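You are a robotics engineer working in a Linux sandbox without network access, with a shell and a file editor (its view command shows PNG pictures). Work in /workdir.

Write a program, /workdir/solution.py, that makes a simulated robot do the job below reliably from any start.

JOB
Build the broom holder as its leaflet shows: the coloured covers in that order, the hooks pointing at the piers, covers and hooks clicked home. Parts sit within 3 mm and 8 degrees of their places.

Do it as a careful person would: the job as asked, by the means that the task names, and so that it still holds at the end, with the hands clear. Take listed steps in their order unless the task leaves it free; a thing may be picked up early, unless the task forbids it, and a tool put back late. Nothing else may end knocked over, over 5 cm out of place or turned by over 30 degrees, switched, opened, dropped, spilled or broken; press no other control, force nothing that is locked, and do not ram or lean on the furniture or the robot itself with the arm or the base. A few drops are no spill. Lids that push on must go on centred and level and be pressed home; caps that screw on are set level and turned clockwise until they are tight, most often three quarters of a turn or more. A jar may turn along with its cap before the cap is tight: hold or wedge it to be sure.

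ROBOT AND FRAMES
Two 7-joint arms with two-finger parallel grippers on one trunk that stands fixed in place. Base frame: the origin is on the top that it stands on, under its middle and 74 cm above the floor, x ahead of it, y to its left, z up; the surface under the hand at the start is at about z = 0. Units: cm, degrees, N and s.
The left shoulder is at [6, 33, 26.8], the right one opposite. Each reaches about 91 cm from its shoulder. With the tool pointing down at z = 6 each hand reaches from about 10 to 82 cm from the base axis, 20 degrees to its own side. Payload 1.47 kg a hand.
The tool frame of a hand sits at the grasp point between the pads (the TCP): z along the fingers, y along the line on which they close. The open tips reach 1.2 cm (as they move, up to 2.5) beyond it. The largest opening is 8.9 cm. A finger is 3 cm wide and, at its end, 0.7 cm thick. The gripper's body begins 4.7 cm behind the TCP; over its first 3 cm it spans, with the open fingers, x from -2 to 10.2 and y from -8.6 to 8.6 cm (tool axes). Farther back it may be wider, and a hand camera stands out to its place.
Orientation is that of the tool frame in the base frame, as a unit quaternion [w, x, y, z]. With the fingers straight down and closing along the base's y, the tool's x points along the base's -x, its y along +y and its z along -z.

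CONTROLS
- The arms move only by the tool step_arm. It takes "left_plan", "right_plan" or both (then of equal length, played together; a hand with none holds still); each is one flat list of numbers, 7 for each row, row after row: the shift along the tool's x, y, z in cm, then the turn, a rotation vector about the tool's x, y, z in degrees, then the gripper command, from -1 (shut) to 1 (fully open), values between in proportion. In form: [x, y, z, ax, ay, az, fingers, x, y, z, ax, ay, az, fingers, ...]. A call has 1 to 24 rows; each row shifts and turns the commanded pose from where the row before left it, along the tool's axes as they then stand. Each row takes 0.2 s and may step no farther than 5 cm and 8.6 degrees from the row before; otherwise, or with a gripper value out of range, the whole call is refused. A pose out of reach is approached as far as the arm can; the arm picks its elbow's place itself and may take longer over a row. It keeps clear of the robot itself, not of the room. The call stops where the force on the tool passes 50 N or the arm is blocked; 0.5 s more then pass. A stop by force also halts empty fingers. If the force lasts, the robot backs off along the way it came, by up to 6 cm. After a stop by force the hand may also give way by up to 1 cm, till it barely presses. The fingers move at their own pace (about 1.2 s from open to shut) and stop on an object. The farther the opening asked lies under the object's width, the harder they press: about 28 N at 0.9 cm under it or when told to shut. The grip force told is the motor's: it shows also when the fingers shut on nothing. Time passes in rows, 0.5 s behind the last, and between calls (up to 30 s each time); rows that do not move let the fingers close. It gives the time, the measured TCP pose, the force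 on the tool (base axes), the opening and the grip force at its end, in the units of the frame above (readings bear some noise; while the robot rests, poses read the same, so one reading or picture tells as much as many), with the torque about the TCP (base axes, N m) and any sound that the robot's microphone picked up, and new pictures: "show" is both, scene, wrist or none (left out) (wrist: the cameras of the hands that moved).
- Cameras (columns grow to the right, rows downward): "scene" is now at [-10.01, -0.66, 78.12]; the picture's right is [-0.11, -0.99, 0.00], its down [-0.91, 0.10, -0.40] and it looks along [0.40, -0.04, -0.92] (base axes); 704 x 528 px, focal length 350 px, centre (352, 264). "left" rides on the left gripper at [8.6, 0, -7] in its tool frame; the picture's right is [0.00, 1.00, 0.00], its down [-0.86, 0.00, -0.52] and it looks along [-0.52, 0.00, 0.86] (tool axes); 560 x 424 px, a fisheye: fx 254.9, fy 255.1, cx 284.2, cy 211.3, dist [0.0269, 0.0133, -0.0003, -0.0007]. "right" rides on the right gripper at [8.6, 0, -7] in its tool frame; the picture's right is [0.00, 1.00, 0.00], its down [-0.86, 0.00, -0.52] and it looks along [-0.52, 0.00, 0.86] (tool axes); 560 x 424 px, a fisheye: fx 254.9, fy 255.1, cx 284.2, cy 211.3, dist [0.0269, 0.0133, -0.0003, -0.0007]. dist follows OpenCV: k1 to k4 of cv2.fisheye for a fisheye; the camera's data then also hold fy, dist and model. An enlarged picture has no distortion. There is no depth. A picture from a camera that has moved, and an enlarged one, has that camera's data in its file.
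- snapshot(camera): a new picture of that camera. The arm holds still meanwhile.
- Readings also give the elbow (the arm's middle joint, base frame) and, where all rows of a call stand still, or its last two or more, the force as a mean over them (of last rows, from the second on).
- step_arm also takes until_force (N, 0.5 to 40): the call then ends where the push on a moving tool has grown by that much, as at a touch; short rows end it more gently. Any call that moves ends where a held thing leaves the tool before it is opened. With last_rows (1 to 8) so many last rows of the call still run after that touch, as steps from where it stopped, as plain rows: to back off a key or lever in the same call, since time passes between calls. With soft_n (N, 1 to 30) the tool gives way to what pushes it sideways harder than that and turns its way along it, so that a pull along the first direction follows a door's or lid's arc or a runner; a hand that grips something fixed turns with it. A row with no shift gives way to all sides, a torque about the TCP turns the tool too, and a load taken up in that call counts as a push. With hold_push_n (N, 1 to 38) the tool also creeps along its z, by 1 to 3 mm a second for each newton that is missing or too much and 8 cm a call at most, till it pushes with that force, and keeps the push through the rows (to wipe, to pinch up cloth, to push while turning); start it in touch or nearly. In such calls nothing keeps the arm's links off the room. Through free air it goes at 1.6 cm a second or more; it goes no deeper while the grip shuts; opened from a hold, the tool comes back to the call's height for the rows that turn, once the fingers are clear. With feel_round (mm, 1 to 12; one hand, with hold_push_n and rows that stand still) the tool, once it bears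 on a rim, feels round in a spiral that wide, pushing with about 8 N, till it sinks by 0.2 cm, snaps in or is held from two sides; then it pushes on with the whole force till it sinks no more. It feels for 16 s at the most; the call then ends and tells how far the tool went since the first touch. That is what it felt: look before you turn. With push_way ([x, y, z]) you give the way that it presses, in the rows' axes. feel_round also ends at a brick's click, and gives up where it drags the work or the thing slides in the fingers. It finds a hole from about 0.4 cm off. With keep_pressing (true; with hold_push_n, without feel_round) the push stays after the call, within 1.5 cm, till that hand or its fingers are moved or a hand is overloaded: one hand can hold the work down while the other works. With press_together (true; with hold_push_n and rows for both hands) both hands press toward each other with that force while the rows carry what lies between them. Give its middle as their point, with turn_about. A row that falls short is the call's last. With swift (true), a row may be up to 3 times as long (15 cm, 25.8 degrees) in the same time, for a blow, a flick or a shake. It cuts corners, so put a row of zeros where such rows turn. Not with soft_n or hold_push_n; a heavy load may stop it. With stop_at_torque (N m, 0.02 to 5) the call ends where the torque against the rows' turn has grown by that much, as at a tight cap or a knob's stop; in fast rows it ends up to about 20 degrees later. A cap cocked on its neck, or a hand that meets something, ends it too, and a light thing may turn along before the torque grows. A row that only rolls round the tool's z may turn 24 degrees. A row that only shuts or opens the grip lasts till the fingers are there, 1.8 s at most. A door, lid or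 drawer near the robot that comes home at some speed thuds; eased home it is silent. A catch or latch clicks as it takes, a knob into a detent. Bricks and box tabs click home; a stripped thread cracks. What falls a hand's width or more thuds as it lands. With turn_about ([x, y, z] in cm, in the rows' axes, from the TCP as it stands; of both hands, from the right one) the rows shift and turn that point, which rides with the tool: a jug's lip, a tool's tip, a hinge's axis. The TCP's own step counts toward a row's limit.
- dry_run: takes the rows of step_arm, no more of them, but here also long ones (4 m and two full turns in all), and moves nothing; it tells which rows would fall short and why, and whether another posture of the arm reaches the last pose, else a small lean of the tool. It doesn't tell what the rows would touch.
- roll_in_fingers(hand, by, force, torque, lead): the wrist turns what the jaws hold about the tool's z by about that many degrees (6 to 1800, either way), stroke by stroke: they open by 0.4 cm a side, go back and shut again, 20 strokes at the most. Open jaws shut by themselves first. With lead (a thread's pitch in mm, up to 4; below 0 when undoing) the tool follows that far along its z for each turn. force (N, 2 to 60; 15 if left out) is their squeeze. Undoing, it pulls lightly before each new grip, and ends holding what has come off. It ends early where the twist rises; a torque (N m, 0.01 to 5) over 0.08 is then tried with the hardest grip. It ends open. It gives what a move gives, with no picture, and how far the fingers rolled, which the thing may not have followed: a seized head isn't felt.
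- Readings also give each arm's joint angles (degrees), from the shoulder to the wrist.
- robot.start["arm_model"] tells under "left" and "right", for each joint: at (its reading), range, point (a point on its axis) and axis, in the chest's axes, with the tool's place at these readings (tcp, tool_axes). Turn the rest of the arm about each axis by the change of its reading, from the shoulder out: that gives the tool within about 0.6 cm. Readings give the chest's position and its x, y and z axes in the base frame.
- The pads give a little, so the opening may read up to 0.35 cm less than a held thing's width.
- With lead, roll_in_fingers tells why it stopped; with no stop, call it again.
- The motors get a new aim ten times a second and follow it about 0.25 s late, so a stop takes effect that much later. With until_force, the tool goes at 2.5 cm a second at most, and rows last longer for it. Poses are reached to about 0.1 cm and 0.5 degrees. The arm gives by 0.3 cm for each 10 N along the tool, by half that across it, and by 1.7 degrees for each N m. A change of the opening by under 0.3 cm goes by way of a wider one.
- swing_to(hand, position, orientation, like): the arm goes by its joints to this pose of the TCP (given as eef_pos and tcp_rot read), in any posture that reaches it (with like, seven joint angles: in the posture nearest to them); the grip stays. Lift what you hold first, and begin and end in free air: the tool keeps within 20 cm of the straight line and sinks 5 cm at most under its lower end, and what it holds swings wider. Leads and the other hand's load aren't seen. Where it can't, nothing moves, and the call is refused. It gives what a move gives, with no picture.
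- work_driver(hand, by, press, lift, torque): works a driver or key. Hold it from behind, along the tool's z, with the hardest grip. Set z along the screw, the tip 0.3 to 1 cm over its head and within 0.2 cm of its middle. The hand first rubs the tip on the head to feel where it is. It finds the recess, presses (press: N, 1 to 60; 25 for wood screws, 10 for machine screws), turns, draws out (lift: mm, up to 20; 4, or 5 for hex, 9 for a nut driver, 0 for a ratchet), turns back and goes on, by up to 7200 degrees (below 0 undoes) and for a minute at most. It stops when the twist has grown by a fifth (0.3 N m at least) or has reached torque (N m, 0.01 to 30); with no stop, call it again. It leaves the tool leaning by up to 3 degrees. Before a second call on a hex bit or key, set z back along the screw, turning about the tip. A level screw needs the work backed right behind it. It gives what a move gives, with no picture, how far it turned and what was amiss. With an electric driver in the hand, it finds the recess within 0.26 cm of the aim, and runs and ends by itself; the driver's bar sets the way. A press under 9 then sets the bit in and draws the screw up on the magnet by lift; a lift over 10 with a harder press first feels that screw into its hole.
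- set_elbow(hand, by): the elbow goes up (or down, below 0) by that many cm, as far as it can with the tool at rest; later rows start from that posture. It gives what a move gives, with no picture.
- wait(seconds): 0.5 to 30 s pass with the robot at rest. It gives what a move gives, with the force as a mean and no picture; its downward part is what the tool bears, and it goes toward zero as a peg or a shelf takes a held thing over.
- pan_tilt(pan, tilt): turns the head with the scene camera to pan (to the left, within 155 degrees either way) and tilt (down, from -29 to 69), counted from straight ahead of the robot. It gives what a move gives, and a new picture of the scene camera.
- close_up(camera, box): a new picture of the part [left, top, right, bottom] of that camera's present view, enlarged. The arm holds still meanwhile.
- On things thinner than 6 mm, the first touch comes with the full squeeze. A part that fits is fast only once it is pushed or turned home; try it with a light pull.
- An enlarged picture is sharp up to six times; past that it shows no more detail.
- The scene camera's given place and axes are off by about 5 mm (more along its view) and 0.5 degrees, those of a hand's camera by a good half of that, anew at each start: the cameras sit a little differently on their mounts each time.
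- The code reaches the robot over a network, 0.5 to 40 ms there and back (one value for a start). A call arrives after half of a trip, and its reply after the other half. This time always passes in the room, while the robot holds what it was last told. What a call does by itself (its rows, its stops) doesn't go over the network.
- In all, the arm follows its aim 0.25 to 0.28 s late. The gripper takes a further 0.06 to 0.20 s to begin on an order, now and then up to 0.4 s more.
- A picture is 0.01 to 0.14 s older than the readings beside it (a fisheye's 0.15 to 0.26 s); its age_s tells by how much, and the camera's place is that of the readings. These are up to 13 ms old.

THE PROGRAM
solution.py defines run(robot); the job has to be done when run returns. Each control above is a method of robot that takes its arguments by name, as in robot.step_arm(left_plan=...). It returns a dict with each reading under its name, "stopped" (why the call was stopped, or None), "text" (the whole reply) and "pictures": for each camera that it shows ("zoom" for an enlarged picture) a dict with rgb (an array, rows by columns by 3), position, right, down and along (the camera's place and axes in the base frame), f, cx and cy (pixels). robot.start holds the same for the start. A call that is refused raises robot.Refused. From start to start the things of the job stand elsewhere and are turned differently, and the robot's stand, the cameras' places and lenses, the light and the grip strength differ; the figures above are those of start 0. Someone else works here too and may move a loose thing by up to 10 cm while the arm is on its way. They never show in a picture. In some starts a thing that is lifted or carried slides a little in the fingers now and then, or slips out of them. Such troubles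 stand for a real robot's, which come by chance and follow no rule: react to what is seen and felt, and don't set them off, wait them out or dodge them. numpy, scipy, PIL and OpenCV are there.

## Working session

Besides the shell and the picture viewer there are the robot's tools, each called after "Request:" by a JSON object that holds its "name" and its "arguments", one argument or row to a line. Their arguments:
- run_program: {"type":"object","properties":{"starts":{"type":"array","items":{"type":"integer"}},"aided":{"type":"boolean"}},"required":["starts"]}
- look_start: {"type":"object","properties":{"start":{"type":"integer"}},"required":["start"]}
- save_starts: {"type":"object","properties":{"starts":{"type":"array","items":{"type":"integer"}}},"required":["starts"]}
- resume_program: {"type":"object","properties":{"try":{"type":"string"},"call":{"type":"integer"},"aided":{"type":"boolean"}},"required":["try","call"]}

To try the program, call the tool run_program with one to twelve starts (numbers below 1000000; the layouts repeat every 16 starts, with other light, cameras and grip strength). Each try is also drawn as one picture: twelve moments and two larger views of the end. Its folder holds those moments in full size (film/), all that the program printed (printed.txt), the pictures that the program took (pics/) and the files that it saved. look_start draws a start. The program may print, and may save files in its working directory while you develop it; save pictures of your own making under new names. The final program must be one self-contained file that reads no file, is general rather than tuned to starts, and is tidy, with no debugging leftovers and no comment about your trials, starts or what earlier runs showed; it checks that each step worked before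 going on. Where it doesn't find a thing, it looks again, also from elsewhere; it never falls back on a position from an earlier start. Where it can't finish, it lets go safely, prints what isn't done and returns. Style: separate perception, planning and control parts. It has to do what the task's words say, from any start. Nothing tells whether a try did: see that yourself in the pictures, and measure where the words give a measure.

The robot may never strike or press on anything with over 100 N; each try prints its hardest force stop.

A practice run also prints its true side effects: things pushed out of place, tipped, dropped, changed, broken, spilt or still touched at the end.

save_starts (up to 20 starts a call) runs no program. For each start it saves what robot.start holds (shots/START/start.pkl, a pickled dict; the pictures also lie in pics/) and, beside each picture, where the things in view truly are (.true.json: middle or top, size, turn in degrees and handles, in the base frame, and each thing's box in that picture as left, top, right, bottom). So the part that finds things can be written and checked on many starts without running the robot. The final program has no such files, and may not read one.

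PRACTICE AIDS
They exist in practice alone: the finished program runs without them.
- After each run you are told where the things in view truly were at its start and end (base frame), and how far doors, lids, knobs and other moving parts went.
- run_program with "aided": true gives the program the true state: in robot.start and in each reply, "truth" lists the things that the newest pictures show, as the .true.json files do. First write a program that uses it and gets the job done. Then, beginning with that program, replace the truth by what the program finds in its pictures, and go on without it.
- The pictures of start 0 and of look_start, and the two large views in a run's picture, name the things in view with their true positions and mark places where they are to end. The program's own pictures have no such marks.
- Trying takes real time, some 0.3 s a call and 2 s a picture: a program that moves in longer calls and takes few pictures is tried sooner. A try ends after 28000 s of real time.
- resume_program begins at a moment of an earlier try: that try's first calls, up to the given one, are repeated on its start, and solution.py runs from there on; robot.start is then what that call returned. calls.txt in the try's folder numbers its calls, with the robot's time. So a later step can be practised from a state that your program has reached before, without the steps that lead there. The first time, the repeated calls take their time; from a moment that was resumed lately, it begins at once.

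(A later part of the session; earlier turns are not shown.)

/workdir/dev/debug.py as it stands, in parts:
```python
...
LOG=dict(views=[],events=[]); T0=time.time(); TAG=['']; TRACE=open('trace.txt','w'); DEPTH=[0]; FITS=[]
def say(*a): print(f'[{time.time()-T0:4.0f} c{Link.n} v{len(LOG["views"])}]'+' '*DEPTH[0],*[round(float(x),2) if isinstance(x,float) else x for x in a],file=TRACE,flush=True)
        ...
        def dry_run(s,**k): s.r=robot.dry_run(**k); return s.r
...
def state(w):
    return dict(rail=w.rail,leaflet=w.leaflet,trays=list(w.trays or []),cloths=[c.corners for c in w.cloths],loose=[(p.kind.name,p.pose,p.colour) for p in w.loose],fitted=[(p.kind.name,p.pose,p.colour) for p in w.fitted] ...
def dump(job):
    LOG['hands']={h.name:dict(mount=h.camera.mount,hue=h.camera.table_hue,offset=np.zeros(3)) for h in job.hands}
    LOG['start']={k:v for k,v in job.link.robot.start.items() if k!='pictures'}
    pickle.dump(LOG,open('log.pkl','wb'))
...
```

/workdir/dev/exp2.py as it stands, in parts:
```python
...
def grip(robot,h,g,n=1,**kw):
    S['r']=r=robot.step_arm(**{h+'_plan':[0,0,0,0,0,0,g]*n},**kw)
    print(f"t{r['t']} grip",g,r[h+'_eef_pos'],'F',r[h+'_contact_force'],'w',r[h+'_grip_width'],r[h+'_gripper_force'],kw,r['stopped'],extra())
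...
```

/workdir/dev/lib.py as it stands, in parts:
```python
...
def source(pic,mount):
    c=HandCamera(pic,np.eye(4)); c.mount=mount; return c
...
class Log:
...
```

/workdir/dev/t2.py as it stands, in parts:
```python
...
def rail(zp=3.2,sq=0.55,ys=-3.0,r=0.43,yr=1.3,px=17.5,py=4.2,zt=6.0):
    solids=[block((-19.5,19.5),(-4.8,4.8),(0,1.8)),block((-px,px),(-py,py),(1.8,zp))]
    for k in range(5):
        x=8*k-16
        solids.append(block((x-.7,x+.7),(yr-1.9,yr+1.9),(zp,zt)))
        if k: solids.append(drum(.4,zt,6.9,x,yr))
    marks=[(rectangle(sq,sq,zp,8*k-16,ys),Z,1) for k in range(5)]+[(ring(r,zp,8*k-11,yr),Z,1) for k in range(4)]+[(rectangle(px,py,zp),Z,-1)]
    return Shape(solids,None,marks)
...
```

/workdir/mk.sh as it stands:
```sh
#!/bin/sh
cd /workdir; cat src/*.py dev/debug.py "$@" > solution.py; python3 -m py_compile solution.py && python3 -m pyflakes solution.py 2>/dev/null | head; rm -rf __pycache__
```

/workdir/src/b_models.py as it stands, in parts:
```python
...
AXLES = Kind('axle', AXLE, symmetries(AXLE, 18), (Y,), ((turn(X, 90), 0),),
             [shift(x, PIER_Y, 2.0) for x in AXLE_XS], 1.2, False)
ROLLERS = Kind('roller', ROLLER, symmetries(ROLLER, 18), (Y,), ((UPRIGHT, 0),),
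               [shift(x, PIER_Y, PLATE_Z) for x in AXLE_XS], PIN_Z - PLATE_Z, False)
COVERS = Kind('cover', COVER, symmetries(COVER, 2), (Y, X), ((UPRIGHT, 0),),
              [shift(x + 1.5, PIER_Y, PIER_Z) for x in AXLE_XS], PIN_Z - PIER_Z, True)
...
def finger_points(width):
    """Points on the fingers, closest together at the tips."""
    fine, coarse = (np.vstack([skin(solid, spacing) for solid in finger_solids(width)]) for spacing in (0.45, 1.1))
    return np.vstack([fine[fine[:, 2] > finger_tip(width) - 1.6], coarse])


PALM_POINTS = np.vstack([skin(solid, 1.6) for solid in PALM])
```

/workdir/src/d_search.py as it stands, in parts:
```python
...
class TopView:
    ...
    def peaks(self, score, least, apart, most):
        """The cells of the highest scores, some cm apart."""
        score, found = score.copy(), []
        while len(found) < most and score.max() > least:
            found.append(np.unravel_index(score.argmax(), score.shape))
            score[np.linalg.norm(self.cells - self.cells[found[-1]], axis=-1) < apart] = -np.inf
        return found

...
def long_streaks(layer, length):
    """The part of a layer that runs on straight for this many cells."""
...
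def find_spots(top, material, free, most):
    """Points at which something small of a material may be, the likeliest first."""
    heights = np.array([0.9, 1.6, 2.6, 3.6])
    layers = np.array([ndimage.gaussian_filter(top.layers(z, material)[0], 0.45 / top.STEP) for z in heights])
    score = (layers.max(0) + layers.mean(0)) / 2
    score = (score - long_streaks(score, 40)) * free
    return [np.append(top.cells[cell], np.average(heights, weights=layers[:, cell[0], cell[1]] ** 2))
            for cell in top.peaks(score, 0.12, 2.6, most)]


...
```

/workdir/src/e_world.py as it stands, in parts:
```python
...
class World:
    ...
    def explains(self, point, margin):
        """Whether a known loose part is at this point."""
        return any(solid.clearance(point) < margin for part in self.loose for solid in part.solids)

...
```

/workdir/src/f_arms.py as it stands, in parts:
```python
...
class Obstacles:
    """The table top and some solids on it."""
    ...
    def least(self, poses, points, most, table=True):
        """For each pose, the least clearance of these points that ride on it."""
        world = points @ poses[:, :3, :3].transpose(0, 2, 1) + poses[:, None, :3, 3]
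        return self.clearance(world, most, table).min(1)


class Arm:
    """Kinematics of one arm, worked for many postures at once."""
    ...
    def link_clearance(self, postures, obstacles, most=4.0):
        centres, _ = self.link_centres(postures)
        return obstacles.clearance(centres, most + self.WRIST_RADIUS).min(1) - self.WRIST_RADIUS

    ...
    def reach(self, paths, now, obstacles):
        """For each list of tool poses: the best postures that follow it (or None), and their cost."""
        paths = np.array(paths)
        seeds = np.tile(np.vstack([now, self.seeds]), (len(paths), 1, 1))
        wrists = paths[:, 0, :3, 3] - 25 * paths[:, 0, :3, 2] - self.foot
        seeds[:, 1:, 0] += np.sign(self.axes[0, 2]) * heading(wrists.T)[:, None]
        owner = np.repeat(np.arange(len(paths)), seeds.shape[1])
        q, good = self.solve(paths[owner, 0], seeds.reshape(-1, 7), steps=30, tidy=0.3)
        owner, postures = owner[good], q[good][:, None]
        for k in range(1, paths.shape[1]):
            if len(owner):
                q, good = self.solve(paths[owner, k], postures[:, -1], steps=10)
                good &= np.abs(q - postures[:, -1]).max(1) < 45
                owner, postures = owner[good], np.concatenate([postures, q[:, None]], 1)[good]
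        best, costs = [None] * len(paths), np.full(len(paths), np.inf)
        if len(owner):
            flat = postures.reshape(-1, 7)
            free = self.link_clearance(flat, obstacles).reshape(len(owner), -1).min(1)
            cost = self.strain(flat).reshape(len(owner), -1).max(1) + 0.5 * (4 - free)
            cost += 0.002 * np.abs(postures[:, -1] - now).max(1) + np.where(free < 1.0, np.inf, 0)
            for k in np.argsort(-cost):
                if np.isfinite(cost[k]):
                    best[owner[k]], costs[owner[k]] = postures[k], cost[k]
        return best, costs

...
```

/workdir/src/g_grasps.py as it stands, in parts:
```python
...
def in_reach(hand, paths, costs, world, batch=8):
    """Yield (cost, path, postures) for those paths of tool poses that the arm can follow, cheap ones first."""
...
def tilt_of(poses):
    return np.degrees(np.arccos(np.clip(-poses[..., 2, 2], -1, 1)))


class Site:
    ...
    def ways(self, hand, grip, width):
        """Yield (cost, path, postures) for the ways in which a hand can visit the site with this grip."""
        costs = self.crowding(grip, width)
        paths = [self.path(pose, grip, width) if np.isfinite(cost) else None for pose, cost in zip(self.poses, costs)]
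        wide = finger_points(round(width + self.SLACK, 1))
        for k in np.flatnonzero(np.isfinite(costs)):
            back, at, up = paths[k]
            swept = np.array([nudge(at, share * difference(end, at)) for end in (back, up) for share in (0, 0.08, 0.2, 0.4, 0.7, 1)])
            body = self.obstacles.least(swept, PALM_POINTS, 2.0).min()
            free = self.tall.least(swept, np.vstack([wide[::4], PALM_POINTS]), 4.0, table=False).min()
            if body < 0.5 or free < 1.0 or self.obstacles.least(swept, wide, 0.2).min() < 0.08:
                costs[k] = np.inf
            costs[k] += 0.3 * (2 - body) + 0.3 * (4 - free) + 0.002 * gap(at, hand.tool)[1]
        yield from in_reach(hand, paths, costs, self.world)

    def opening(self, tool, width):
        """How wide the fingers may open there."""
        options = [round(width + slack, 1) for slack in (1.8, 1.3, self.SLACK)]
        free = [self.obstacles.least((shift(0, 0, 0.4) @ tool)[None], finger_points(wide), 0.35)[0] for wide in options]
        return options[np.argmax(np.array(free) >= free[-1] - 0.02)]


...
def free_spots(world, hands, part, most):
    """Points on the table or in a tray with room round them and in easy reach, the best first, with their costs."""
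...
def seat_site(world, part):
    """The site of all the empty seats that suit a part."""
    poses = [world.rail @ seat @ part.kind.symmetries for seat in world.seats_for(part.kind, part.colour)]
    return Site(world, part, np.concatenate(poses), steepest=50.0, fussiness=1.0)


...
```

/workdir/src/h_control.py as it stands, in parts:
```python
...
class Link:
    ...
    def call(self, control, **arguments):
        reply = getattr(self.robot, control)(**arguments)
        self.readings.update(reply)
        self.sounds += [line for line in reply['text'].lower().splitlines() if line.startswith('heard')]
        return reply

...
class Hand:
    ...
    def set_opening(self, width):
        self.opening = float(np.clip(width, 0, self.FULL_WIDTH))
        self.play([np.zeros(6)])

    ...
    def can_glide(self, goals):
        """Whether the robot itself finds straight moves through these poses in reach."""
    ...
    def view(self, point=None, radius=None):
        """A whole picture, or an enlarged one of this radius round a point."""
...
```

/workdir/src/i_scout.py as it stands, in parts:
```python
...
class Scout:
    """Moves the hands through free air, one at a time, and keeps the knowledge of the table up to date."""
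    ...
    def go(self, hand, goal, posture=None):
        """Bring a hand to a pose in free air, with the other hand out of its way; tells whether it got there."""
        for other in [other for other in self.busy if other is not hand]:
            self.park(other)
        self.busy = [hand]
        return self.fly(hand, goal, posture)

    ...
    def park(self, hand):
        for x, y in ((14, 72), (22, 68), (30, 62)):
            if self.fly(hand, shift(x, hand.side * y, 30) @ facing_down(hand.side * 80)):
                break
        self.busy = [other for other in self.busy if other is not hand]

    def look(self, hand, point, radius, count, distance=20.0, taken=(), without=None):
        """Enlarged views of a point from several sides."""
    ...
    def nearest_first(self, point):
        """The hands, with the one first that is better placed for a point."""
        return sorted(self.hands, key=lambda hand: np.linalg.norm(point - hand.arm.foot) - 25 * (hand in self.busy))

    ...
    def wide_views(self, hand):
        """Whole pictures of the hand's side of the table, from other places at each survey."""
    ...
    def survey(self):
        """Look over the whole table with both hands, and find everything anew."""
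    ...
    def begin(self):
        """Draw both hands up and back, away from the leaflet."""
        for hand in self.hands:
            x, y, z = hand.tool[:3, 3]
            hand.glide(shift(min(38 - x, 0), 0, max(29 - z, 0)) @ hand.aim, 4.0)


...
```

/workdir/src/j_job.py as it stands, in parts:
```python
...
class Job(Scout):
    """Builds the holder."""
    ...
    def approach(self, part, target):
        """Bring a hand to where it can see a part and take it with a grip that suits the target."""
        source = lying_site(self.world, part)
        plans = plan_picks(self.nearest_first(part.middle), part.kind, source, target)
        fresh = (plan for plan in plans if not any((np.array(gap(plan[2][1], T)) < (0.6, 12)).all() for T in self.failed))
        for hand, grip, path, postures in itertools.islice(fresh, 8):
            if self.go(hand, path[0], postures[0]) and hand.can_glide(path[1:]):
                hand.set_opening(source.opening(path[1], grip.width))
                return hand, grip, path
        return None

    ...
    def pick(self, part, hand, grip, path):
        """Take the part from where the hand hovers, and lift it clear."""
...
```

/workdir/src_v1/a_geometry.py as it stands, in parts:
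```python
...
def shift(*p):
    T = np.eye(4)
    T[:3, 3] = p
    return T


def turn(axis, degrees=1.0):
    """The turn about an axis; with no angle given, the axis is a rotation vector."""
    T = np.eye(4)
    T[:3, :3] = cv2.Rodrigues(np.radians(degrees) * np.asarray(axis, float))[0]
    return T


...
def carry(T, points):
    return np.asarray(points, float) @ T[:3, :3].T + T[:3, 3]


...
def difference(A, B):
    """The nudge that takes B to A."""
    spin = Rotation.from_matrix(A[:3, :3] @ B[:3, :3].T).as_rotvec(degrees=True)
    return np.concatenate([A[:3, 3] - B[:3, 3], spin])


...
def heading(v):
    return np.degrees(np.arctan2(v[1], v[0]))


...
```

View /workdir/pics/a.png

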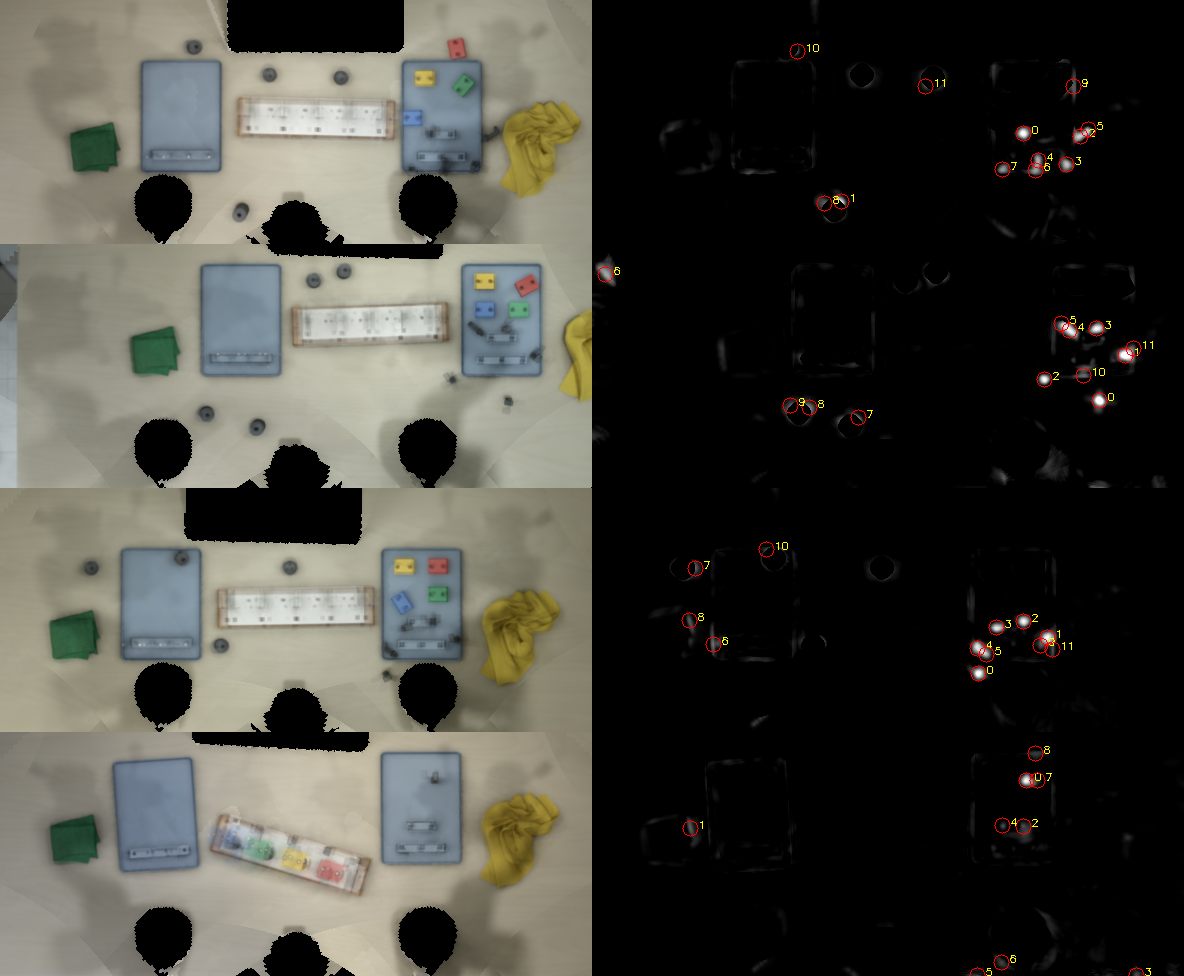

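```bash
cd /workdir && python3 - <<'EOF'
s=open('src/d_search.py').read()
s=s.replace("""    score = (score - long_streaks(score, 40)) * free
""","""    score -= long_streaks(score, 40)
    score *= free & (score == ndimage.maximum_filter(score, 5))
""").replace("top.peaks(score, 0.12, 2.6, most)","top.peaks(score, 0.18, 2.6, most)")
open('src/d_search.py','w').write(s)
EOF
cat > dev/exp3.py <<'EOF'
def _run(robot):
    job=Job(robot); job.begin(); w=job.world; L,R=job.hands
    job.park(L); rng=np.random.default_rng(int(abs(robot.start['left_eef_pos'][1])*100)); out=[]
    col=Obstacles(R.arm.column); R.set_opening(3.0); n=0
    while n<90:
        r=rng.uniform(7,15); b=np.radians(rng.uniform(-70,70)); p=R.arm.foot+[r*np.cos(b),r*np.sin(b),0]
        at=shift(*p[:2],rng.uniform(3,5.5))@turn(Z,rng.uniform(0,360))@turn(Y,rng.choice([0,0,15,-15,30,-30]))@turn(X,180)
        back=at@shift(0,0,-8)
        sw=np.array([at,at@shift(0,0,-4),back])
        f=col.least(sw,finger_points(3.0),10,False).min(); pa=col.least(sw,PALM_POINTS,10,False).min()
        if min(f,pa)<0.5 or min(f,pa)>5: continue
        way=next(in_reach(R,[[back,at]],[0.0],w),None)
        if way is None: continue
        q=way[2]; li=R.arm.link_clearance(q,col,10).min(); n+=1
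        ok=job.go(R,back,q[0]); txt=''
        if ok:
            m=difference(at,back); txt=robot.dry_run(right_plan=[float(x) for x in (*m[:3]@back[:3,:3],0,0,0,2*3/8.9-1)])['text']
        out.append(dict(at=at,back=back,q=q,f=f,pa=pa,li=li,ok=ok,txt=txt,post=R.posture))
        say('S r%.1f f%.1f p%.1f l%.1f head%.0f tilt%.0f'%(r,f,pa,li,heading(at[:3,0])-np.degrees(b),tilt_of(at)),ok,txt[:200].replace('\n',' '))
    pickle.dump(out,open('exp3.pkl','wb'))
EOF
./mk.sh dev/exp3.py
```

```text
(no output)
```

Request:
{"name": "run_program", "arguments": {
  "starts": [210]
}}

```text
start 210: the program ran to its end; ended at 373 s after 257 calls; force stops 0; side effects: none; picture: runs/012_start210/film.png
truly, at the start (base frame, cm): holder rail middle [36.8, -18.7, 3.5], turned -88.0 degrees; steel axle middle [28.3, 20.1, 2.9], turned -90.0 degrees; rubber roller middle [47.5, -4.6, 1.4], turned 90.0 degrees; steel axle middle [28.3, 15.7, 2.9], turned -90.0 degrees; rubber roller middle [49.8, -12.1, 1.4], turned 157.0 degrees; steel axle middle [28.3, 11.3, 2.9], turned -90.0 degrees; rubber roller middle [14.6, 22.2, 1.4], turned 46.0 degrees; steel axle middle [28.3, 6.9, 2.9], turned -90.0 degrees; rubber roller middle [11.3, 9.3, 1.4], turned -171.0 degrees; red cover middle [46.3, -57.7, 1.0], turned -62.0 degrees; yellow cover middle [47.3, -47.3, 1.0], turned -90.0 degrees; green cover middle [40.3, -55.7, 1.0], turned -90.0 degrees; blue cover middle [40.3, -47.3, 1.0], turned -90.0 degrees; cloth hook middle [23.2, -39.1, 2.3], turned -59.0 degrees; cloth hook middle [17.8, -52.8, 2.3], turned -10.0 degrees; cloth hook middle [29.3, -59.4, 2.7], turned -126.0 degrees
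truly, at the end (base frame, cm): holder rail middle [36.8, -18.7, 3.5], turned -88.0 degrees; steel axle middle [28.3, 20.1, 2.9], turned -90.0 degrees; rubber roller middle [47.5, -4.6, 1.4], turned 90.0 degrees; steel axle middle [28.3, 15.7, 2.9], turned -90.0 degrees; rubber roller middle [49.8, -12.1, 1.4], turned 157.0 degrees; steel axle middle [28.3, 11.3, 2.9], turned -90.0 degrees; rubber roller middle [14.6, 22.2, 1.4], turned 46.0 degrees; steel axle middle [28.3, 6.9, 2.9], turned -90.0 degrees; rubber roller middle [11.3, 9.3, 1.4], turned -171.0 degrees; red cover middle [46.3, -57.7, 1.0], turned -62.0 degrees; yellow cover middle [47.3, -47.3, 1.0], turned -90.0 degrees; green cover middle [40.3, -55.7, 1.0], turned -90.0 degrees; blue cover middle [40.3, -47.3, 1.0], turned -90.0 degrees; cloth hook middle [23.2, -39.1, 2.3], turned -59.0 degrees; cloth hook middle [17.8, -52.8, 2.3], turned -10.0 degrees; cloth hook middle [29.3, -59.4, 2.7], turned -126.0 degrees
```

```bash
cd /workdir; grep "\] S r" runs/012_start210/trace.txt | sed 's/.*\] S //' | awk '{f=substr($2,2);p=substr($3,2);l=substr($4,2); print $0}' | sort -k3,3 | cut -c1-150 | sed 's/Dry run[^:]*://; s/nothing moved//' | head -95
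```

```text
r9.2 f1.7 p0.6 l3.9 head24 tilt15 True right hand would fall short: row 1 (row 1: the arm would meet the robot's body; short by 4.6 cm and 0.0 degrees
r10.1 f0.6 p0.7 l5.3 head-105 tilt30 True right hand would fall short: row 1 (row 1: the arm would meet the robot's body; short by 6.6 cm and 0.0 degr
r11.3 f3.0 p0.7 l1.9 head16 tilt0 False 
r11.4 f2.4 p0.9 l2.0 head-139 tilt0 False 
r14.5 f2.3 p1.0 l1.3 head133 tilt15 False 
r10.4 f1.3 p1.1 l3.9 head-56 tilt15 True right hand would fall short: row 1 (row 1: the arm would meet the robot's body; short by 1.5 cm and 0.0 degre
r10.9 f1.3 p1.2 l4.0 head65 tilt15 True right hand would fall short: row 1 (row 1: the arm would meet the robot's body; short by 4.7 cm and 0.0 degree
r11.1 f1.2 p1.2 l3.8 head-110 tilt15 True right hand would fall short: row 1 (row 1: the arm would meet the robot's body; short by 5.1 cm and 0.0 degr
r11.2 f0.7 p1.2 l1.8 head91 tilt0 False 
r11.5 f0.7 p1.2 l1.8 head104 tilt15 False 
r11.5 f2.6 p1.2 l1.9 head-36 tilt0 False 
r11.8 f3.2 p1.2 l2.4 head22 tilt0 False 
r12.7 f0.9 p1.2 l1.7 head-117 tilt15 False 
r10.5 f1.1 p1.3 l4.1 head-125 tilt15 True right hand would fall short: row 1 (row 1: the arm would meet the robot's body; short by 5.2 cm and 0.0 degr
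r11.1 f1.4 p1.3 l4.1 head-114 tilt15 True right hand would fall short: row 1 (row 1: the arm would meet the robot's body; short by 5.2 cm and 0.0 degr
r11.7 f1.0 p1.3 l2.1 head-104 tilt0 False 
r11.5 f0.9 p1.4 l3.4 head83 tilt15 False 
r11.7 f1.1 p1.4 l2.2 head104 tilt0 False 
r10.8 f1.5 p1.5 l8.6 head-140 tilt30 True right hand would fall short: row 1 (row 1: the arm would meet the robot's body; short by 2.1 cm and 0.0 degr
r11.2 f1.6 p1.5 l4.3 head-65 tilt15 True every row is in reach
r15.0 f2.8 p1.5 l1.5 head-47 tilt15 False 
r12.4 f3.1 p1.6 l2.8 head133 tilt0 True every row is in reach
r13.1 f1.2 p1.6 l2.7 head64 tilt30 False 
r10.4 f1.3 p1.8 l7.8 head-229 tilt30 True right hand would fall short: row 1 (row 1: the arm would meet the robot's body; short by 1.4 cm and 0.0 degr
r14.0 f1.9 p1.8 l2.4 head122 tilt15 False 
r12.6 f2.1 p1.9 l3.0 head111 tilt0 False 
r12.9 f3.2 p1.9 l3.4 head127 tilt0 True right hand would fall short: row 1 (row 1: the arm would meet the robot's body; short by 1.4 cm and 0.0 degree
r10.1 f0.5 p2.1 l6.9 head-123 tilt30 True right hand would fall short: row 1 (row 1: the arm would meet the robot's body; short by 5.2 cm and 0.0 degr
r11.8 f2.3 p2.1 l5.8 head-135 tilt15 True right hand would fall short: row 1 (row 1: the arm would meet the robot's body; short by 2.7 cm and 0.0 degr
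r13.0 f2.8 p2.1 l3.6 head61 tilt0 True every row is in reach
r14.7 f2.5 p2.1 l2.6 head-56 tilt15 True every row is in reach
r7.9 f0.6 p2.1 l6.7 head5 tilt30 True right hand would fall short: row 1 (row 1: the arm would meet the robot's body; short by 5.0 cm and 0.0 degrees;
r12.3 f1.8 p2.2 l2.8 head-88 tilt0 False 
r10.8 f1.9 p2.3 l5.7 head15 tilt15 True every row is in reach
r12.8 f4.9 p2.3 l3.2 head3 tilt0 True every row is in reach
r13.1 f4.8 p2.4 l3.6 head10 tilt0 True every row is in reach
r12.3 f2.2 p2.5 l6.4 head82 tilt30 True right hand would fall short: row 1 (row 1: the arm would meet the robot's body; short by 2.1 cm and 0.0 degree
r12.9 f2.2 p2.5 l3.3 head-105 tilt0 True right hand would fall short: row 1 (row 1: the arm would meet the robot's body; short by 0.5 cm and 0.0 degre
r13.3 f3.9 p2.5 l7.3 head140 tilt15 True every row is in reach
r10.8 f1.2 p2.6 l7.4 head-121 tilt30 True right hand would fall short: row 1 (row 1: the arm would meet the robot's body; short by 1.7 cm and 0.0 degr
r11.0 f2.4 p2.6 l6.0 head-7 tilt15 True every row is in reach
r11.2 f2.4 p2.7 l6.0 head-11 tilt15 True every row is in reach
r13.3 f2.6 p2.7 l3.7 head107 tilt0 True right hand would fall short: row 1 (row 1: the arm would meet the robot's body; short by 7.1 cm and 0.0 degree
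r9.3 f1.1 p2.7 l6.9 head43 tilt30 True right hand would fall short: row 1 (row 1: the arm would meet the robot's body; short by 3.7 cm and 0.0 degrees
r13.5 f5.0 p2.8 l4.0 head-14 tilt0 True every row is in reach
r11.7 f2.3 p2.9 l5.4 head50 tilt15 True every row is in reach
r13.7 f4.3 p2.9 l4.2 head-134 tilt0 True every row is in reach
r12.4 f3.0 p3.0 l6.2 head-132 tilt15 True every row is in reach
r13.1 f2.9 p3.0 l5.5 head-73 tilt15 True right hand would fall short: row 1 (row 1: the arm would meet the robot's body; short by 0.4 cm and 0.0 degre
r13.6 f4.9 p3.0 l3.9 head-22 tilt0 True every row is in reach
r14.0 f3.6 p3.0 l4.5 head64 tilt0 True every row is in reach
r14.1 f3.9 p3.0 l4.5 head60 tilt0 True every row is in reach
r14.9 f2.6 p3.1 l3.9 head-63 tilt30 False 
r13.0 f3.2 p3.2 l4.4 head-147 tilt30 True every row is in reach
r13.1 f3.4 p3.2 l6.0 head-65 tilt15 True right hand would fall short: row 1 (row 1: the arm would meet the robot's body; short by 1.3 cm and 0.0 degre
r14.1 f4.4 p3.2 l4.7 head-129 tilt0 True every row is in reach
r13.5 f2.9 p3.3 l6.2 head91 tilt30 True right hand would fall short: row 1 (row 1: the arm would meet the robot's body; short by 1.6 cm and 0.0 degree
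r14.0 f4.2 p3.3 l4.6 head-42 tilt0 True every row is in reach
r14.9 f2.8 p3.3 l3.9 head-117 tilt30 False 
r12.0 f2.7 p3.4 l6.5 head30 tilt15 True every row is in reach
r14.0 f4.7 p3.4 l4.5 head42 tilt0 True every row is in reach
r13.6 f3.0 p3.5 l4.1 head-91 tilt0 True right hand would fall short: row 1 (row 1: the arm would meet the robot's body; short by 7.9 cm and 0.0 degree
r13.9 f3.0 p3.5 l4.4 head80 tilt15 True right hand would fall short: row 1 (row 1: the arm would meet the robot's body; short by 1.8 cm and 0.0 degree
r11.9 f2.3 p3.6 l8.2 head58 tilt30 True every row is in reach
r13.6 f3.1 p3.6 l4.2 head-89 tilt0 True right hand would fall short: row 1 (row 1: the arm would meet the robot's body; short by 0.5 cm and 0.0 degree
r13.9 f3.4 p3.7 l5.6 head97 tilt15 True right hand would fall short: row 1 (row 1: the arm would meet the robot's body; short by 1.3 cm and 0.0 degree
r14.4 f3.3 p3.7 l5.2 head106 tilt30 True right hand would fall short: row 1 (row 1: the arm would meet the robot's body; short by 0.9 cm and 0.0 degre
r12.2 f3.5 p3.8 l7.1 head-7 tilt15 True every row is in reach
r13.9 f3.4 p3.8 l6.0 head-103 tilt15 True right hand would fall short: row 1 (row 1: the arm would meet the robot's body; short by 0.9 cm and 0.0 degr
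r14.2 f4.9 p3.8 l6.5 head166 tilt30 True every row is in reach
r14.3 f5.7 p3.8 l4.9 head21 tilt0 True every row is in reach
r13.5 f4.0 p3.9 l7.3 head-132 tilt15 True every row is in reach
r12.6 f3.4 p4.0 l7.2 head-20 tilt15 True every row is in reach
r13.2 f3.3 p4.0 l3.4 head-136 tilt30 True every row is in reach
r14.0 f3.7 p4.0 l7.6 head-83 tilt30 True every row is in reach
r14.0 f4.0 p4.0 l6.6 head110 tilt15 True every row is in reach
r14.6 f4.0 p4.0 l5.1 head-107 tilt0 True every row is in reach
r15.0 f4.5 p4.1 l5.5 head116 tilt0 True every row is in reach
r14.1 f3.9 p4.2 l7.7 head97 tilt30 True every row is in reach
r13.8 f4.3 p4.3 l7.0 head122 tilt15 True every row is in reach
r14.0 f4.2 p4.4 l7.2 head57 tilt15 True every row is in reach
r11.1 f1.9 p4.5 l1.8 head38 tilt30 True right hand would fall short: row 1 (row 1: the arm would meet the robot's body; short by 1.2 cm and 0.0 degree
r13.2 f3.8 p4.6 l7.6 head-31 tilt15 True every row is in reach
r14.4 f4.6 p4.6 l5.2 head-145 tilt30 True every row is in reach
r14.9 f4.5 p4.7 l6.8 head99 tilt15 True every row is in reach
r14.2 f4.6 p4.9 l7.7 head-54 tilt15 True every row is in reach
r11.3 f2.3 p5.4 l4.2 head7 tilt30 True every row is in reach
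r13.9 f4.5 p5.4 l8.1 head-40 tilt15 True every row is in reach
r12.6 f2.9 p6.2 l4.2 head-24 tilt30 True every row is in reach
r13.0 f3.1 p6.4 l4.6 head-34 tilt30 True every row is in reach
```

```bash
cd /workdir && cat > dev/e3.py <<'EOF'
exec(open('/workdir/dev/lib.py').read())
import re
out=pickle.load(open('runs/012_start210/exp3.pkl','rb')); L=Log('012_start210'); arm=Arm(L.d['start'],'right')
def rad(T,P):
    W=carry(T,P); r=np.linalg.norm(W[:,:2]-arm.foot[:2],axis=1); k=r.argmin(); return r[k],W[k,2]
rows=[]
for o in out:
    m=re.search(r'short by ([\d.]+) cm',o['txt'])
    T=o['at']@shift(0,0,-float(m.group(1))) if m else o['at'] if o['ok'] else o['back']
    kind='stop' if m else 'free' if o['ok'] else 'noswing'
    worst=lambda P:min(rad(o['at']@shift(0,0,-d),P) for d in (0,4,8)) if kind=='free' else rad(T,P)
    rows.append((kind,*worst(finger_points(3.0)),*worst(finger_points(8.9)),*worst(PALM_POINTS),arm.link_clearance(o['q'],Obstacles(arm.column),10)[0],T[2,3],T[2,1]))
for kind in ('stop','noswing'):
    print(kind)
    for r in sorted((r for r in rows if r[0]==kind),key=lambda r:r[3]): print('  f3 %.1f z%4.1f | f9 %.1f z%4.1f | palm %.1f z%4.1f | link %.1f | tcpz %.1f'%r[1:9])
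print('free'); 
for r in sorted((r for r in rows if r[0]=='free'),key=lambda r:r[3])[:14]: print('  f3 %.1f z%4.1f | f9 %.1f z%4.1f | palm %.1f z%4.1f | link %.1f | tcpz %.1f'%r[1:9])
EOF
timeout 100 python3 dev/e3.py; grep -c REFUSED runs/012_start210/trace.txt
```

```text
stop
  f3 7.1 z10.5 | f9 4.4 z11.7 | palm 7.3 z14.0 | link 3.3 | tcpz 5.0
  f3 7.5 z18.0 | f9 4.9 z19.3 | palm 7.5 z21.5 | link 3.7 | tcpz 12.5
  f3 7.9 z16.8 | f9 4.9 z18.1 | palm 8.4 z19.1 | link 4.1 | tcpz 11.8
  f3 7.9 z 9.1 | f9 5.0 z10.4 | palm 8.4 z11.5 | link 4.2 | tcpz 5.1
  f3 8.0 z 8.8 | f9 5.0 z10.3 | palm 8.4 z12.2 | link 4.8 | tcpz 5.2
  f3 8.2 z 9.0 | f9 5.2 z11.4 | palm 8.7 z12.5 | link 6.9 | tcpz 6.1
  f3 7.9 z10.9 | f9 5.3 z12.0 | palm 8.4 z11.9 | link 8.8 | tcpz 6.8
  f3 6.7 z10.5 | f9 5.6 z 5.5 | palm 6.3 z15.9 | link 5.3 | tcpz 6.3
  f3 7.5 z10.0 | f9 5.6 z11.1 | palm 7.8 z11.0 | link 9.3 | tcpz 5.9
  f3 8.3 z 9.1 | f9 5.7 z10.3 | palm 8.7 z14.4 | link 6.5 | tcpz 4.9
  f3 7.8 z 8.7 | f9 5.7 z 9.9 | palm 7.9 z14.0 | link 6.8 | tcpz 4.5
  f3 6.9 z13.7 | f9 5.7 z14.9 | palm 6.8 z19.0 | link 5.0 | tcpz 9.5
  f3 8.5 z 9.1 | f9 6.1 z10.4 | palm 8.7 z14.5 | link 7.2 | tcpz 4.9
  f3 8.0 z 3.8 | f9 6.1 z 4.3 | palm 8.0 z17.4 | link 10.0 | tcpz 4.6
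  f3 8.0 z14.5 | f9 6.1 z10.1 | palm 8.0 z15.5 | link 8.4 | tcpz 10.4
  f3 7.1 z12.9 | f9 6.1 z14.1 | palm 6.8 z18.3 | link 5.4 | tcpz 8.7
  f3 7.5 z 4.3 | f9 6.3 z 5.4 | palm 6.9 z18.5 | link 10.0 | tcpz 5.7
  f3 7.3 z13.0 | f9 6.3 z14.3 | palm 7.0 z18.4 | link 5.4 | tcpz 8.8
  f3 7.8 z13.0 | f9 6.6 z 8.0 | palm 7.3 z18.4 | link 5.7 | tcpz 8.8
  f3 8.0 z10.5 | f9 6.7 z11.8 | palm 6.8 z14.0 | link 3.4 | tcpz 5.0
  f3 7.4 z 6.8 | f9 6.8 z 7.9 | palm 9.1 z17.6 | link 10.0 | tcpz 8.2
  f3 8.5 z 8.7 | f9 6.9 z10.0 | palm 8.4 z14.1 | link 7.5 | tcpz 4.6
  f3 8.4 z 6.3 | f9 7.1 z 7.4 | palm 7.7 z20.6 | link 10.0 | tcpz 7.7
  f3 8.3 z 4.7 | f9 7.6 z 5.8 | palm 6.9 z18.9 | link 10.0 | tcpz 6.1
  f3 8.2 z 4.9 | f9 7.6 z 6.0 | palm 9.9 z15.7 | link 6.0 | tcpz 6.3
  f3 7.7 z 7.9 | f9 7.9 z 9.1 | palm 6.6 z18.8 | link 5.9 | tcpz 9.9
  f3 9.3 z 5.7 | f9 7.9 z 6.9 | palm 7.0 z18.7 | link 7.6 | tcpz 7.7
  f3 7.8 z 7.3 | f9 9.2 z 8.4 | palm 9.4 z18.2 | link 10.0 | tcpz 8.7
noswing
  f3 5.5 z17.0 | f9 2.5 z19.9 | palm 6.0 z19.6 | link 2.3 | tcpz 13.1
  f3 5.5 z17.8 | f9 2.5 z19.0 | palm 6.0 z19.2 | link 1.8 | tcpz 12.7
  f3 5.7 z16.2 | f9 2.8 z17.4 | palm 6.1 z16.1 | link 1.8 | tcpz 11.2
  f3 6.1 z15.5 | f9 3.1 z15.3 | palm 6.6 z19.5 | link 4.0 | tcpz 10.1
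  f3 5.9 z16.9 | f9 3.1 z18.2 | palm 6.1 z20.3 | link 2.1 | tcpz 12.9
  f3 5.9 z17.6 | f9 3.2 z18.9 | palm 6.2 z18.9 | link 2.2 | tcpz 12.1
  f3 6.6 z17.0 | f9 3.7 z18.2 | palm 7.1 z17.7 | link 2.8 | tcpz 13.0
  f3 6.7 z16.4 | f9 4.0 z17.6 | palm 6.6 z18.8 | link 2.4 | tcpz 11.4
  f3 6.9 z17.7 | f9 4.5 z19.0 | palm 6.7 z21.2 | link 3.0 | tcpz 12.2
  f3 6.6 z16.9 | f9 4.6 z18.2 | palm 6.7 z22.3 | link 4.2 | tcpz 12.8
  f3 7.5 z14.0 | f9 4.6 z16.8 | palm 8.0 z15.1 | link 4.8 | tcpz 11.2
  f3 7.6 z14.6 | f9 4.7 z15.1 | palm 8.2 z16.4 | link 5.1 | tcpz 10.4
  f3 7.2 z17.3 | f9 5.3 z18.5 | palm 5.9 z20.1 | link 1.3 | tcpz 12.3
  f3 7.7 z17.7 | f9 5.7 z18.9 | palm 6.4 z20.5 | link 1.5 | tcpz 12.7
  f3 7.7 z16.6 | f9 7.5 z17.5 | palm 5.8 z25.6 | link 2.0 | tcpz 11.1
  f3 8.2 z17.2 | f9 8.0 z10.5 | palm 6.0 z26.2 | link 1.9 | tcpz 11.7
  f3 9.7 z 9.2 | f9 9.4 z10.5 | palm 6.1 z23.4 | link 2.4 | tcpz 11.7
  f3 9.4 z 9.2 | f9 9.5 z10.4 | palm 5.5 z23.3 | link 1.9 | tcpz 11.6
free
  f3 7.4 z17.9 | f9 4.8 z19.2 | palm 7.0 z20.8 | link 2.6 | tcpz 5.2
  f3 6.4 z 9.5 | f9 5.2 z10.8 | palm 6.3 z14.9 | link 5.7 | tcpz 5.3
  f3 7.7 z11.0 | f9 5.9 z12.3 | palm 6.9 z14.5 | link 3.6 | tcpz 5.5
  f3 8.8 z10.3 | f9 6.1 z11.6 | palm 8.8 z13.8 | link 5.1 | tcpz 4.8
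  f3 8.6 z 8.7 | f9 6.2 z 9.8 | palm 9.0 z 9.7 | link 10.0 | tcpz 4.6
  f3 8.7 z 8.5 | f9 6.3 z 9.6 | palm 9.1 z 9.5 | link 10.0 | tcpz 4.4
  f3 8.5 z 9.2 | f9 6.3 z10.4 | palm 7.9 z12.7 | link 4.5 | tcpz 3.7
  f3 8.5 z 8.5 | f9 6.6 z 4.1 | palm 8.5 z 9.5 | link 10.0 | tcpz 4.4
  f3 9.3 z 8.2 | f9 6.6 z 9.5 | palm 9.7 z13.6 | link 7.6 | tcpz 4.0
  f3 8.8 z 8.3 | f9 6.7 z 9.5 | palm 8.9 z13.6 | link 7.7 | tcpz 4.1
  f3 8.7 z 9.6 | f9 6.8 z10.9 | palm 7.9 z13.1 | link 4.5 | tcpz 4.1
  f3 8.2 z 9.2 | f9 7.0 z 4.2 | palm 7.7 z14.5 | link 7.0 | tcpz 5.0
  f3 9.4 z 9.3 | f9 7.2 z10.6 | palm 8.9 z12.8 | link 5.5 | tcpz 3.8
  f3 8.0 z 9.6 | f9 7.3 z10.9 | palm 6.4 z13.1 | link 2.8 | tcpz 4.1
23
```

```bash
cd /workdir && cat > dev/ed.py <<'EOF'
def sub(path, old, new):
    path='/workdir/'+path; s=open(path).read(); assert s.count(old)==1,(path,old,s.count(old)); open(path,'w').write(s.replace(old,new))
def between(path, a, b, new):
    path='/workdir/'+path; s=open(path).read(); i=s.index(a); j=s.index(b,i) if b else len(s); open(path,'w').write(s[:i]+new+s[j:])
A,B,C,D,E,F,G,H,I,J=['src/'+n+'.py' for n in 'a_geometry b_models c_edges d_search e_world f_arms g_grasps h_control i_scout j_job'.split()]
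EOF
python3 - <<'EOF'
exec(open('/workdir/dev/ed.py').read())
sub(G,"if body < 0.5 or free < 1.0 or","if body < 0.5 or free < 1.3 or")
sub(G,"0.3 * (2 - body) + 0.3 * (4 - free)","0.3 * (2 - body) + 0.8 * (4 - free)")
sub(F,"np.where(free < 1.0, np.inf, 0)","np.where(free < 2.0, np.inf, 0)")
sub(J,"""        for hand, grip, path, postures in itertools.islice(fresh, 8):
            if self.go(hand, path[0], postures[0]) and hand.can_glide(path[1:]):
                hand.set_opening(source.opening(path[1], grip.width))
                return hand, grip, path
""","""        for hand, grip, path, postures in itertools.islice(fresh, 12):
            hand.set_opening(source.opening(path[1], grip.width))
            if self.go(hand, path[0], postures[0]) and hand.can_glide(path[1:]):
                return hand, grip, path
""")
EOF
cat > dev/exp4.py <<'EOF'
Scout.complete_stock=lambda self,top:None
def things(r):
    tr=r.get('truth'); return tr.get('things',tr) if isinstance(tr,dict) else tr
def _run(robot):
    job=Job(robot); job.begin(); job.survey(); w=job.world; rng=np.random.default_rng(int(abs(w.rail[0,3])*100))
    P=lambda T,x,y:carry(T,(x,y,0))
    free=[s[0] for s in free_spots(w,job.hands,w.loose[0],6)]
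    for kind,spot in ((AXLES,P(w.trays[0],0,0)),(AXLES,P(w.rail,6,0)),(AXLES,free[0]),(AXLES,P(w.rail,13,-2)),(ROLLERS,P(w.rail,-3,-1)),(ROLLERS,free[2]),(COVERS,P(w.rail,-11,0)),(COVERS,free[3])):
        part=next(p for p in w.loose if p.kind is kind)
        try:
            plan=job.approach(part,seat_site(w,part)); job.pick(part,*plan)
        except (Setback,TypeError): continue
        h=plan[0]; m=carry(h.tool,h.load.middle); job.go(h,shift(*(spot-m)[:2],0)@h.tool); m=carry(h.tool,h.load.middle)
        h.load=None; h.set_opening(h.width+1.0); job.link.call('wait',seconds=3); h.view()
        say('DROP',part.name,m,[(t['centre'],t['tilt']) for t in things(job.link.last) if kind.name in t['name']])
    LOG['events'].append(dict(name='again',tag='again',before=state(w),after=state(w))); TAG[0]='again'
    for h in job.hands: h.set_opening(8.9)
    n=len(LOG['views']); [job.wide_views(h) for h in job.hands]
    th={(t['name'],tuple(t['centre'])):t for v in LOG['views'][n:] for t in things(v) or []}; LOG['things']=list(th.values())
    for t in th.values():
        if ('hook' not in t['name'] and 'rail' not in t['name'] and not w.explains(np.array(t['centre']),0.5)):
            TAG[0]='spot %s %s %d'%(t['name'],t['centre'],t['tilt']); p=np.array(t['centre'])+rng.normal(0,0.5,3)*[1,1,0.3]
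            say(TAG[0]); job.look(job.nearest_first(p)[0],p,5.5,4)
EOF
./mk.sh dev/exp4.py
```

```text
(no output)
```

Request:
{"name": "run_program", "arguments": {
  "starts": [209,211,213],
  "aided": true
}}

```text
start 209: the program ran to its end; ended at 537 s after 332 calls; force stops 0; side effects: none; picture: runs/013_start209/film.png
truly, at the start (base frame, cm): holder rail middle [37.5, 1.7, 3.5], turned -89.0 degrees; steel axle middle [30.3, 41.4, 2.9], turned -92.0 degrees; rubber roller middle [50.9, 27.2, 1.8], turned -162.0 degrees; steel axle middle [30.2, 37.0, 2.9], turned -92.0 degrees; rubber roller middle [17.3, 15.3, 1.4], turned -161.0 degrees; steel axle middle [30.1, 32.6, 2.9], turned -92.0 degrees; rubber roller middle [48.7, 3.9, 1.4], turned -134.0 degrees; steel axle middle [29.9, 28.2, 2.9], turned -92.0 degrees; rubber roller middle [21.0, 36.4, 1.4], turned -124.0 degrees; red cover middle [49.3, -39.5, 1.0], turned -98.0 degrees; yellow cover middle [48.9, -31.0, 1.0], turned -94.0 degrees; green cover middle [41.2, -38.9, 1.0], turned -94.0 degrees; blue cover middle [41.9, -30.5, 1.0], turned -94.0 degrees; cloth hook middle [29.3, -18.4, 2.3], turned -87.0 degrees; cloth hook middle [29.4, -33.7, 2.8], turned -94.0 degrees; cloth hook middle [16.2, -27.4, 2.3], turned 17.0 degrees
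truly, at the end (base frame, cm): holder rail middle [37.5, 1.7, 3.5], turned -89.0 degrees; steel axle middle [42.0, 52.5, 2.5], turned -56.0 degrees; rubber roller middle [50.9, 27.2, 1.8], turned -162.0 degrees; steel axle middle [39.6, 34.6, 2.9], turned -75.0 degrees; rubber roller middle [17.3, 15.3, 1.4], turned -161.0 degrees; steel axle middle [35.8, -5.8, 3.6], turned -50.0 degrees; rubber roller middle [40.5, 61.6, 1.4], turned -140.0 degrees; steel axle middle [35.6, -11.5, 5.7], turned -63.0 degrees; rubber roller middle [55.7, 33.9, 1.7], turned -92.0 degrees; red cover middle [38.3, 13.8, 3.8], turned -106.0 degrees; yellow cover middle [51.0, -31.3, 1.0], turned -91.0 degrees; green cover middle [41.2, -38.9, 1.0], turned -94.0 degrees; blue cover middle [41.9, -30.5, 1.0], turned -94.0 degrees; cloth hook middle [29.3, -18.4, 2.3], turned -87.0 degrees; cloth hook middle [29.4, -33.7, 2.8], turned -94.0 degrees; cloth hook middle [16.2, -27.4, 2.3], turned 17.0 degrees

start 211: the program ran to its end; ended at 516 s after 315 calls; force stops 0; side effects: none; picture: runs/013_start211/film.png
truly, at the start (base frame, cm): holder rail middle [27.7, 6.1, 3.5], turned 143.0 degrees; steel axle middle [28.3, 40.1, 2.9], turned -90.0 degrees; rubber roller middle [40.1, 48.2, 1.4], turned -55.0 degrees; steel axle middle [28.3, 35.7, 2.9], turned -90.0 degrees; rubber roller middle [27.1, 45.6, 1.4], turned 127.0 degrees; steel axle middle [28.3, 31.3, 2.9], turned -90.0 degrees; rubber roller middle [41.8, 34.9, 1.8], turned -122.0 degrees; steel axle middle [28.3, 26.9, 2.9], turned -90.0 degrees; rubber roller middle [36.9, 41.4, 1.8], turned 24.0 degrees; red cover middle [46.3, -44.6, 0.6], turned 125.0 degrees; yellow cover middle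 [47.0, -24.5, 1.0], turned 170.0 degrees; green cover middle [40.3, -35.7, 1.0], turned -90.0 degrees; blue cover middle [40.4, -27.3, 1.0], turned -91.0 degrees; cloth hook middle [28.6, -19.6, 2.3], turned -143.0 degrees; cloth hook middle [16.3, -28.1, 2.3], turned -63.0 degrees; cloth hook middle [25.7, -37.8, 1.2], turned 98.0 degrees
truly, at the end (base frame, cm): holder rail middle [27.7, 6.1, 3.5], turned 143.0 degrees; steel axle middle [23.5, 12.0, 3.6], turned -3.0 degrees; rubber roller middle [18.1, 63.0, 1.4], turned -55.0 degrees; steel axle middle [35.6, 36.0, 0.8], turned -139.0 degrees; rubber roller middle [27.1, 45.6, 1.4], turned 127.0 degrees; steel axle middle [40.5, 58.4, 2.5], turned -66.0 degrees; rubber roller middle [30.4, 4.6, 4.6], turned -113.0 degrees; steel axle middle [18.5, 15.5, 5.7], turned -75.0 degrees; rubber roller middle [36.9, 41.4, 1.8], turned 24.0 degrees; red cover middle [37.4, -2.0, 3.8], turned -31.0 degrees; yellow cover middle [47.3, -24.7, 1.0], turned 175.0 degrees; green cover middle [40.3, -35.7, 1.0], turned -90.0 degrees; blue cover middle [40.4, -27.3, 1.0], turned -91.0 degrees; cloth hook middle [28.6, -19.6, 2.3], turned -143.0 degrees; cloth hook middle [16.3, -28.1, 2.3], turned -63.0 degrees; cloth hook middle [25.7, -37.8, 1.2], turned 98.0 degrees

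start 213: the program ran to its end; ended at 538 s after 322 calls; force stops 0; side effects: none; picture: runs/013_start213/film.png
truly, at the start (base frame, cm): holder rail middle [37.8, -9.0, 3.5], turned -90.0 degrees; steel axle middle [27.3, 29.7, 2.9], turned -90.0 degrees; rubber roller middle [24.3, 8.0, 1.4], turned -140.0 degrees; steel axle middle [27.3, 25.3, 2.9], turned -90.0 degrees; rubber roller middle [46.8, 3.8, 1.4], turned -23.0 degrees; steel axle middle [27.2, 20.9, 2.9], turned -90.0 degrees; rubber roller middle [21.1, 28.9, 1.4], turned -129.0 degrees; steel axle middle [27.2, 16.5, 2.9], turned -90.0 degrees; rubber roller middle [41.7, 31.0, 1.8], turned -132.0 degrees; red cover middle [45.8, -49.7, 1.0], turned 78.0 degrees; yellow cover middle [53.7, -37.2, 0.6], turned -89.0 degrees; green cover middle [39.9, -46.9, 1.0], turned -91.0 degrees; blue cover middle [38.4, -40.3, 1.0], turned -108.0 degrees; cloth hook middle [26.1, -29.2, 2.3], turned 153.0 degrees; cloth hook middle [17.6, -46.0, 0.8], turned -145.0 degrees; cloth hook middle [25.9, -50.4, 2.7], turned 93.0 degrees
truly, at the end (base frame, cm): holder rail middle [37.8, -9.0, 3.5], turned -90.0 degrees; steel axle middle [35.7, 25.2, 0.8], turned -152.0 degrees; rubber roller middle [37.0, -6.0, 4.6], turned -143.0 degrees; steel axle middle [35.8, -21.9, 5.7], turned -103.0 degrees; rubber roller middle [27.0, 65.0, 1.7], turned 3.0 degrees; steel axle middle [37.9, -14.9, 5.7], turned -89.0 degrees; rubber roller middle [21.1, 28.9, 1.4], turned -129.0 degrees; steel axle middle [42.0, 49.4, 2.5], turned -109.0 degrees; red cover middle [36.5, 3.8, 3.8], turned 74.0 degrees; yellow cover middle [43.6, 19.8, 1.0], turned -91.0 degrees; green cover middle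 [39.9, -46.9, 1.0], turned -91.0 degrees; blue cover middle [38.4, -40.3, 1.0], turned -108.0 degrees; cloth hook middle [26.1, -29.2, 2.3], turned 153.0 degrees; cloth hook middle [17.6, -46.0, 0.8], turned -145.0 degrees; cloth hook middle [25.9, -50.4, 2.7], turned 93.0 degrees; cloth hook middle [33.9, -34.2, 2.7], turned 53.0 degrees
```

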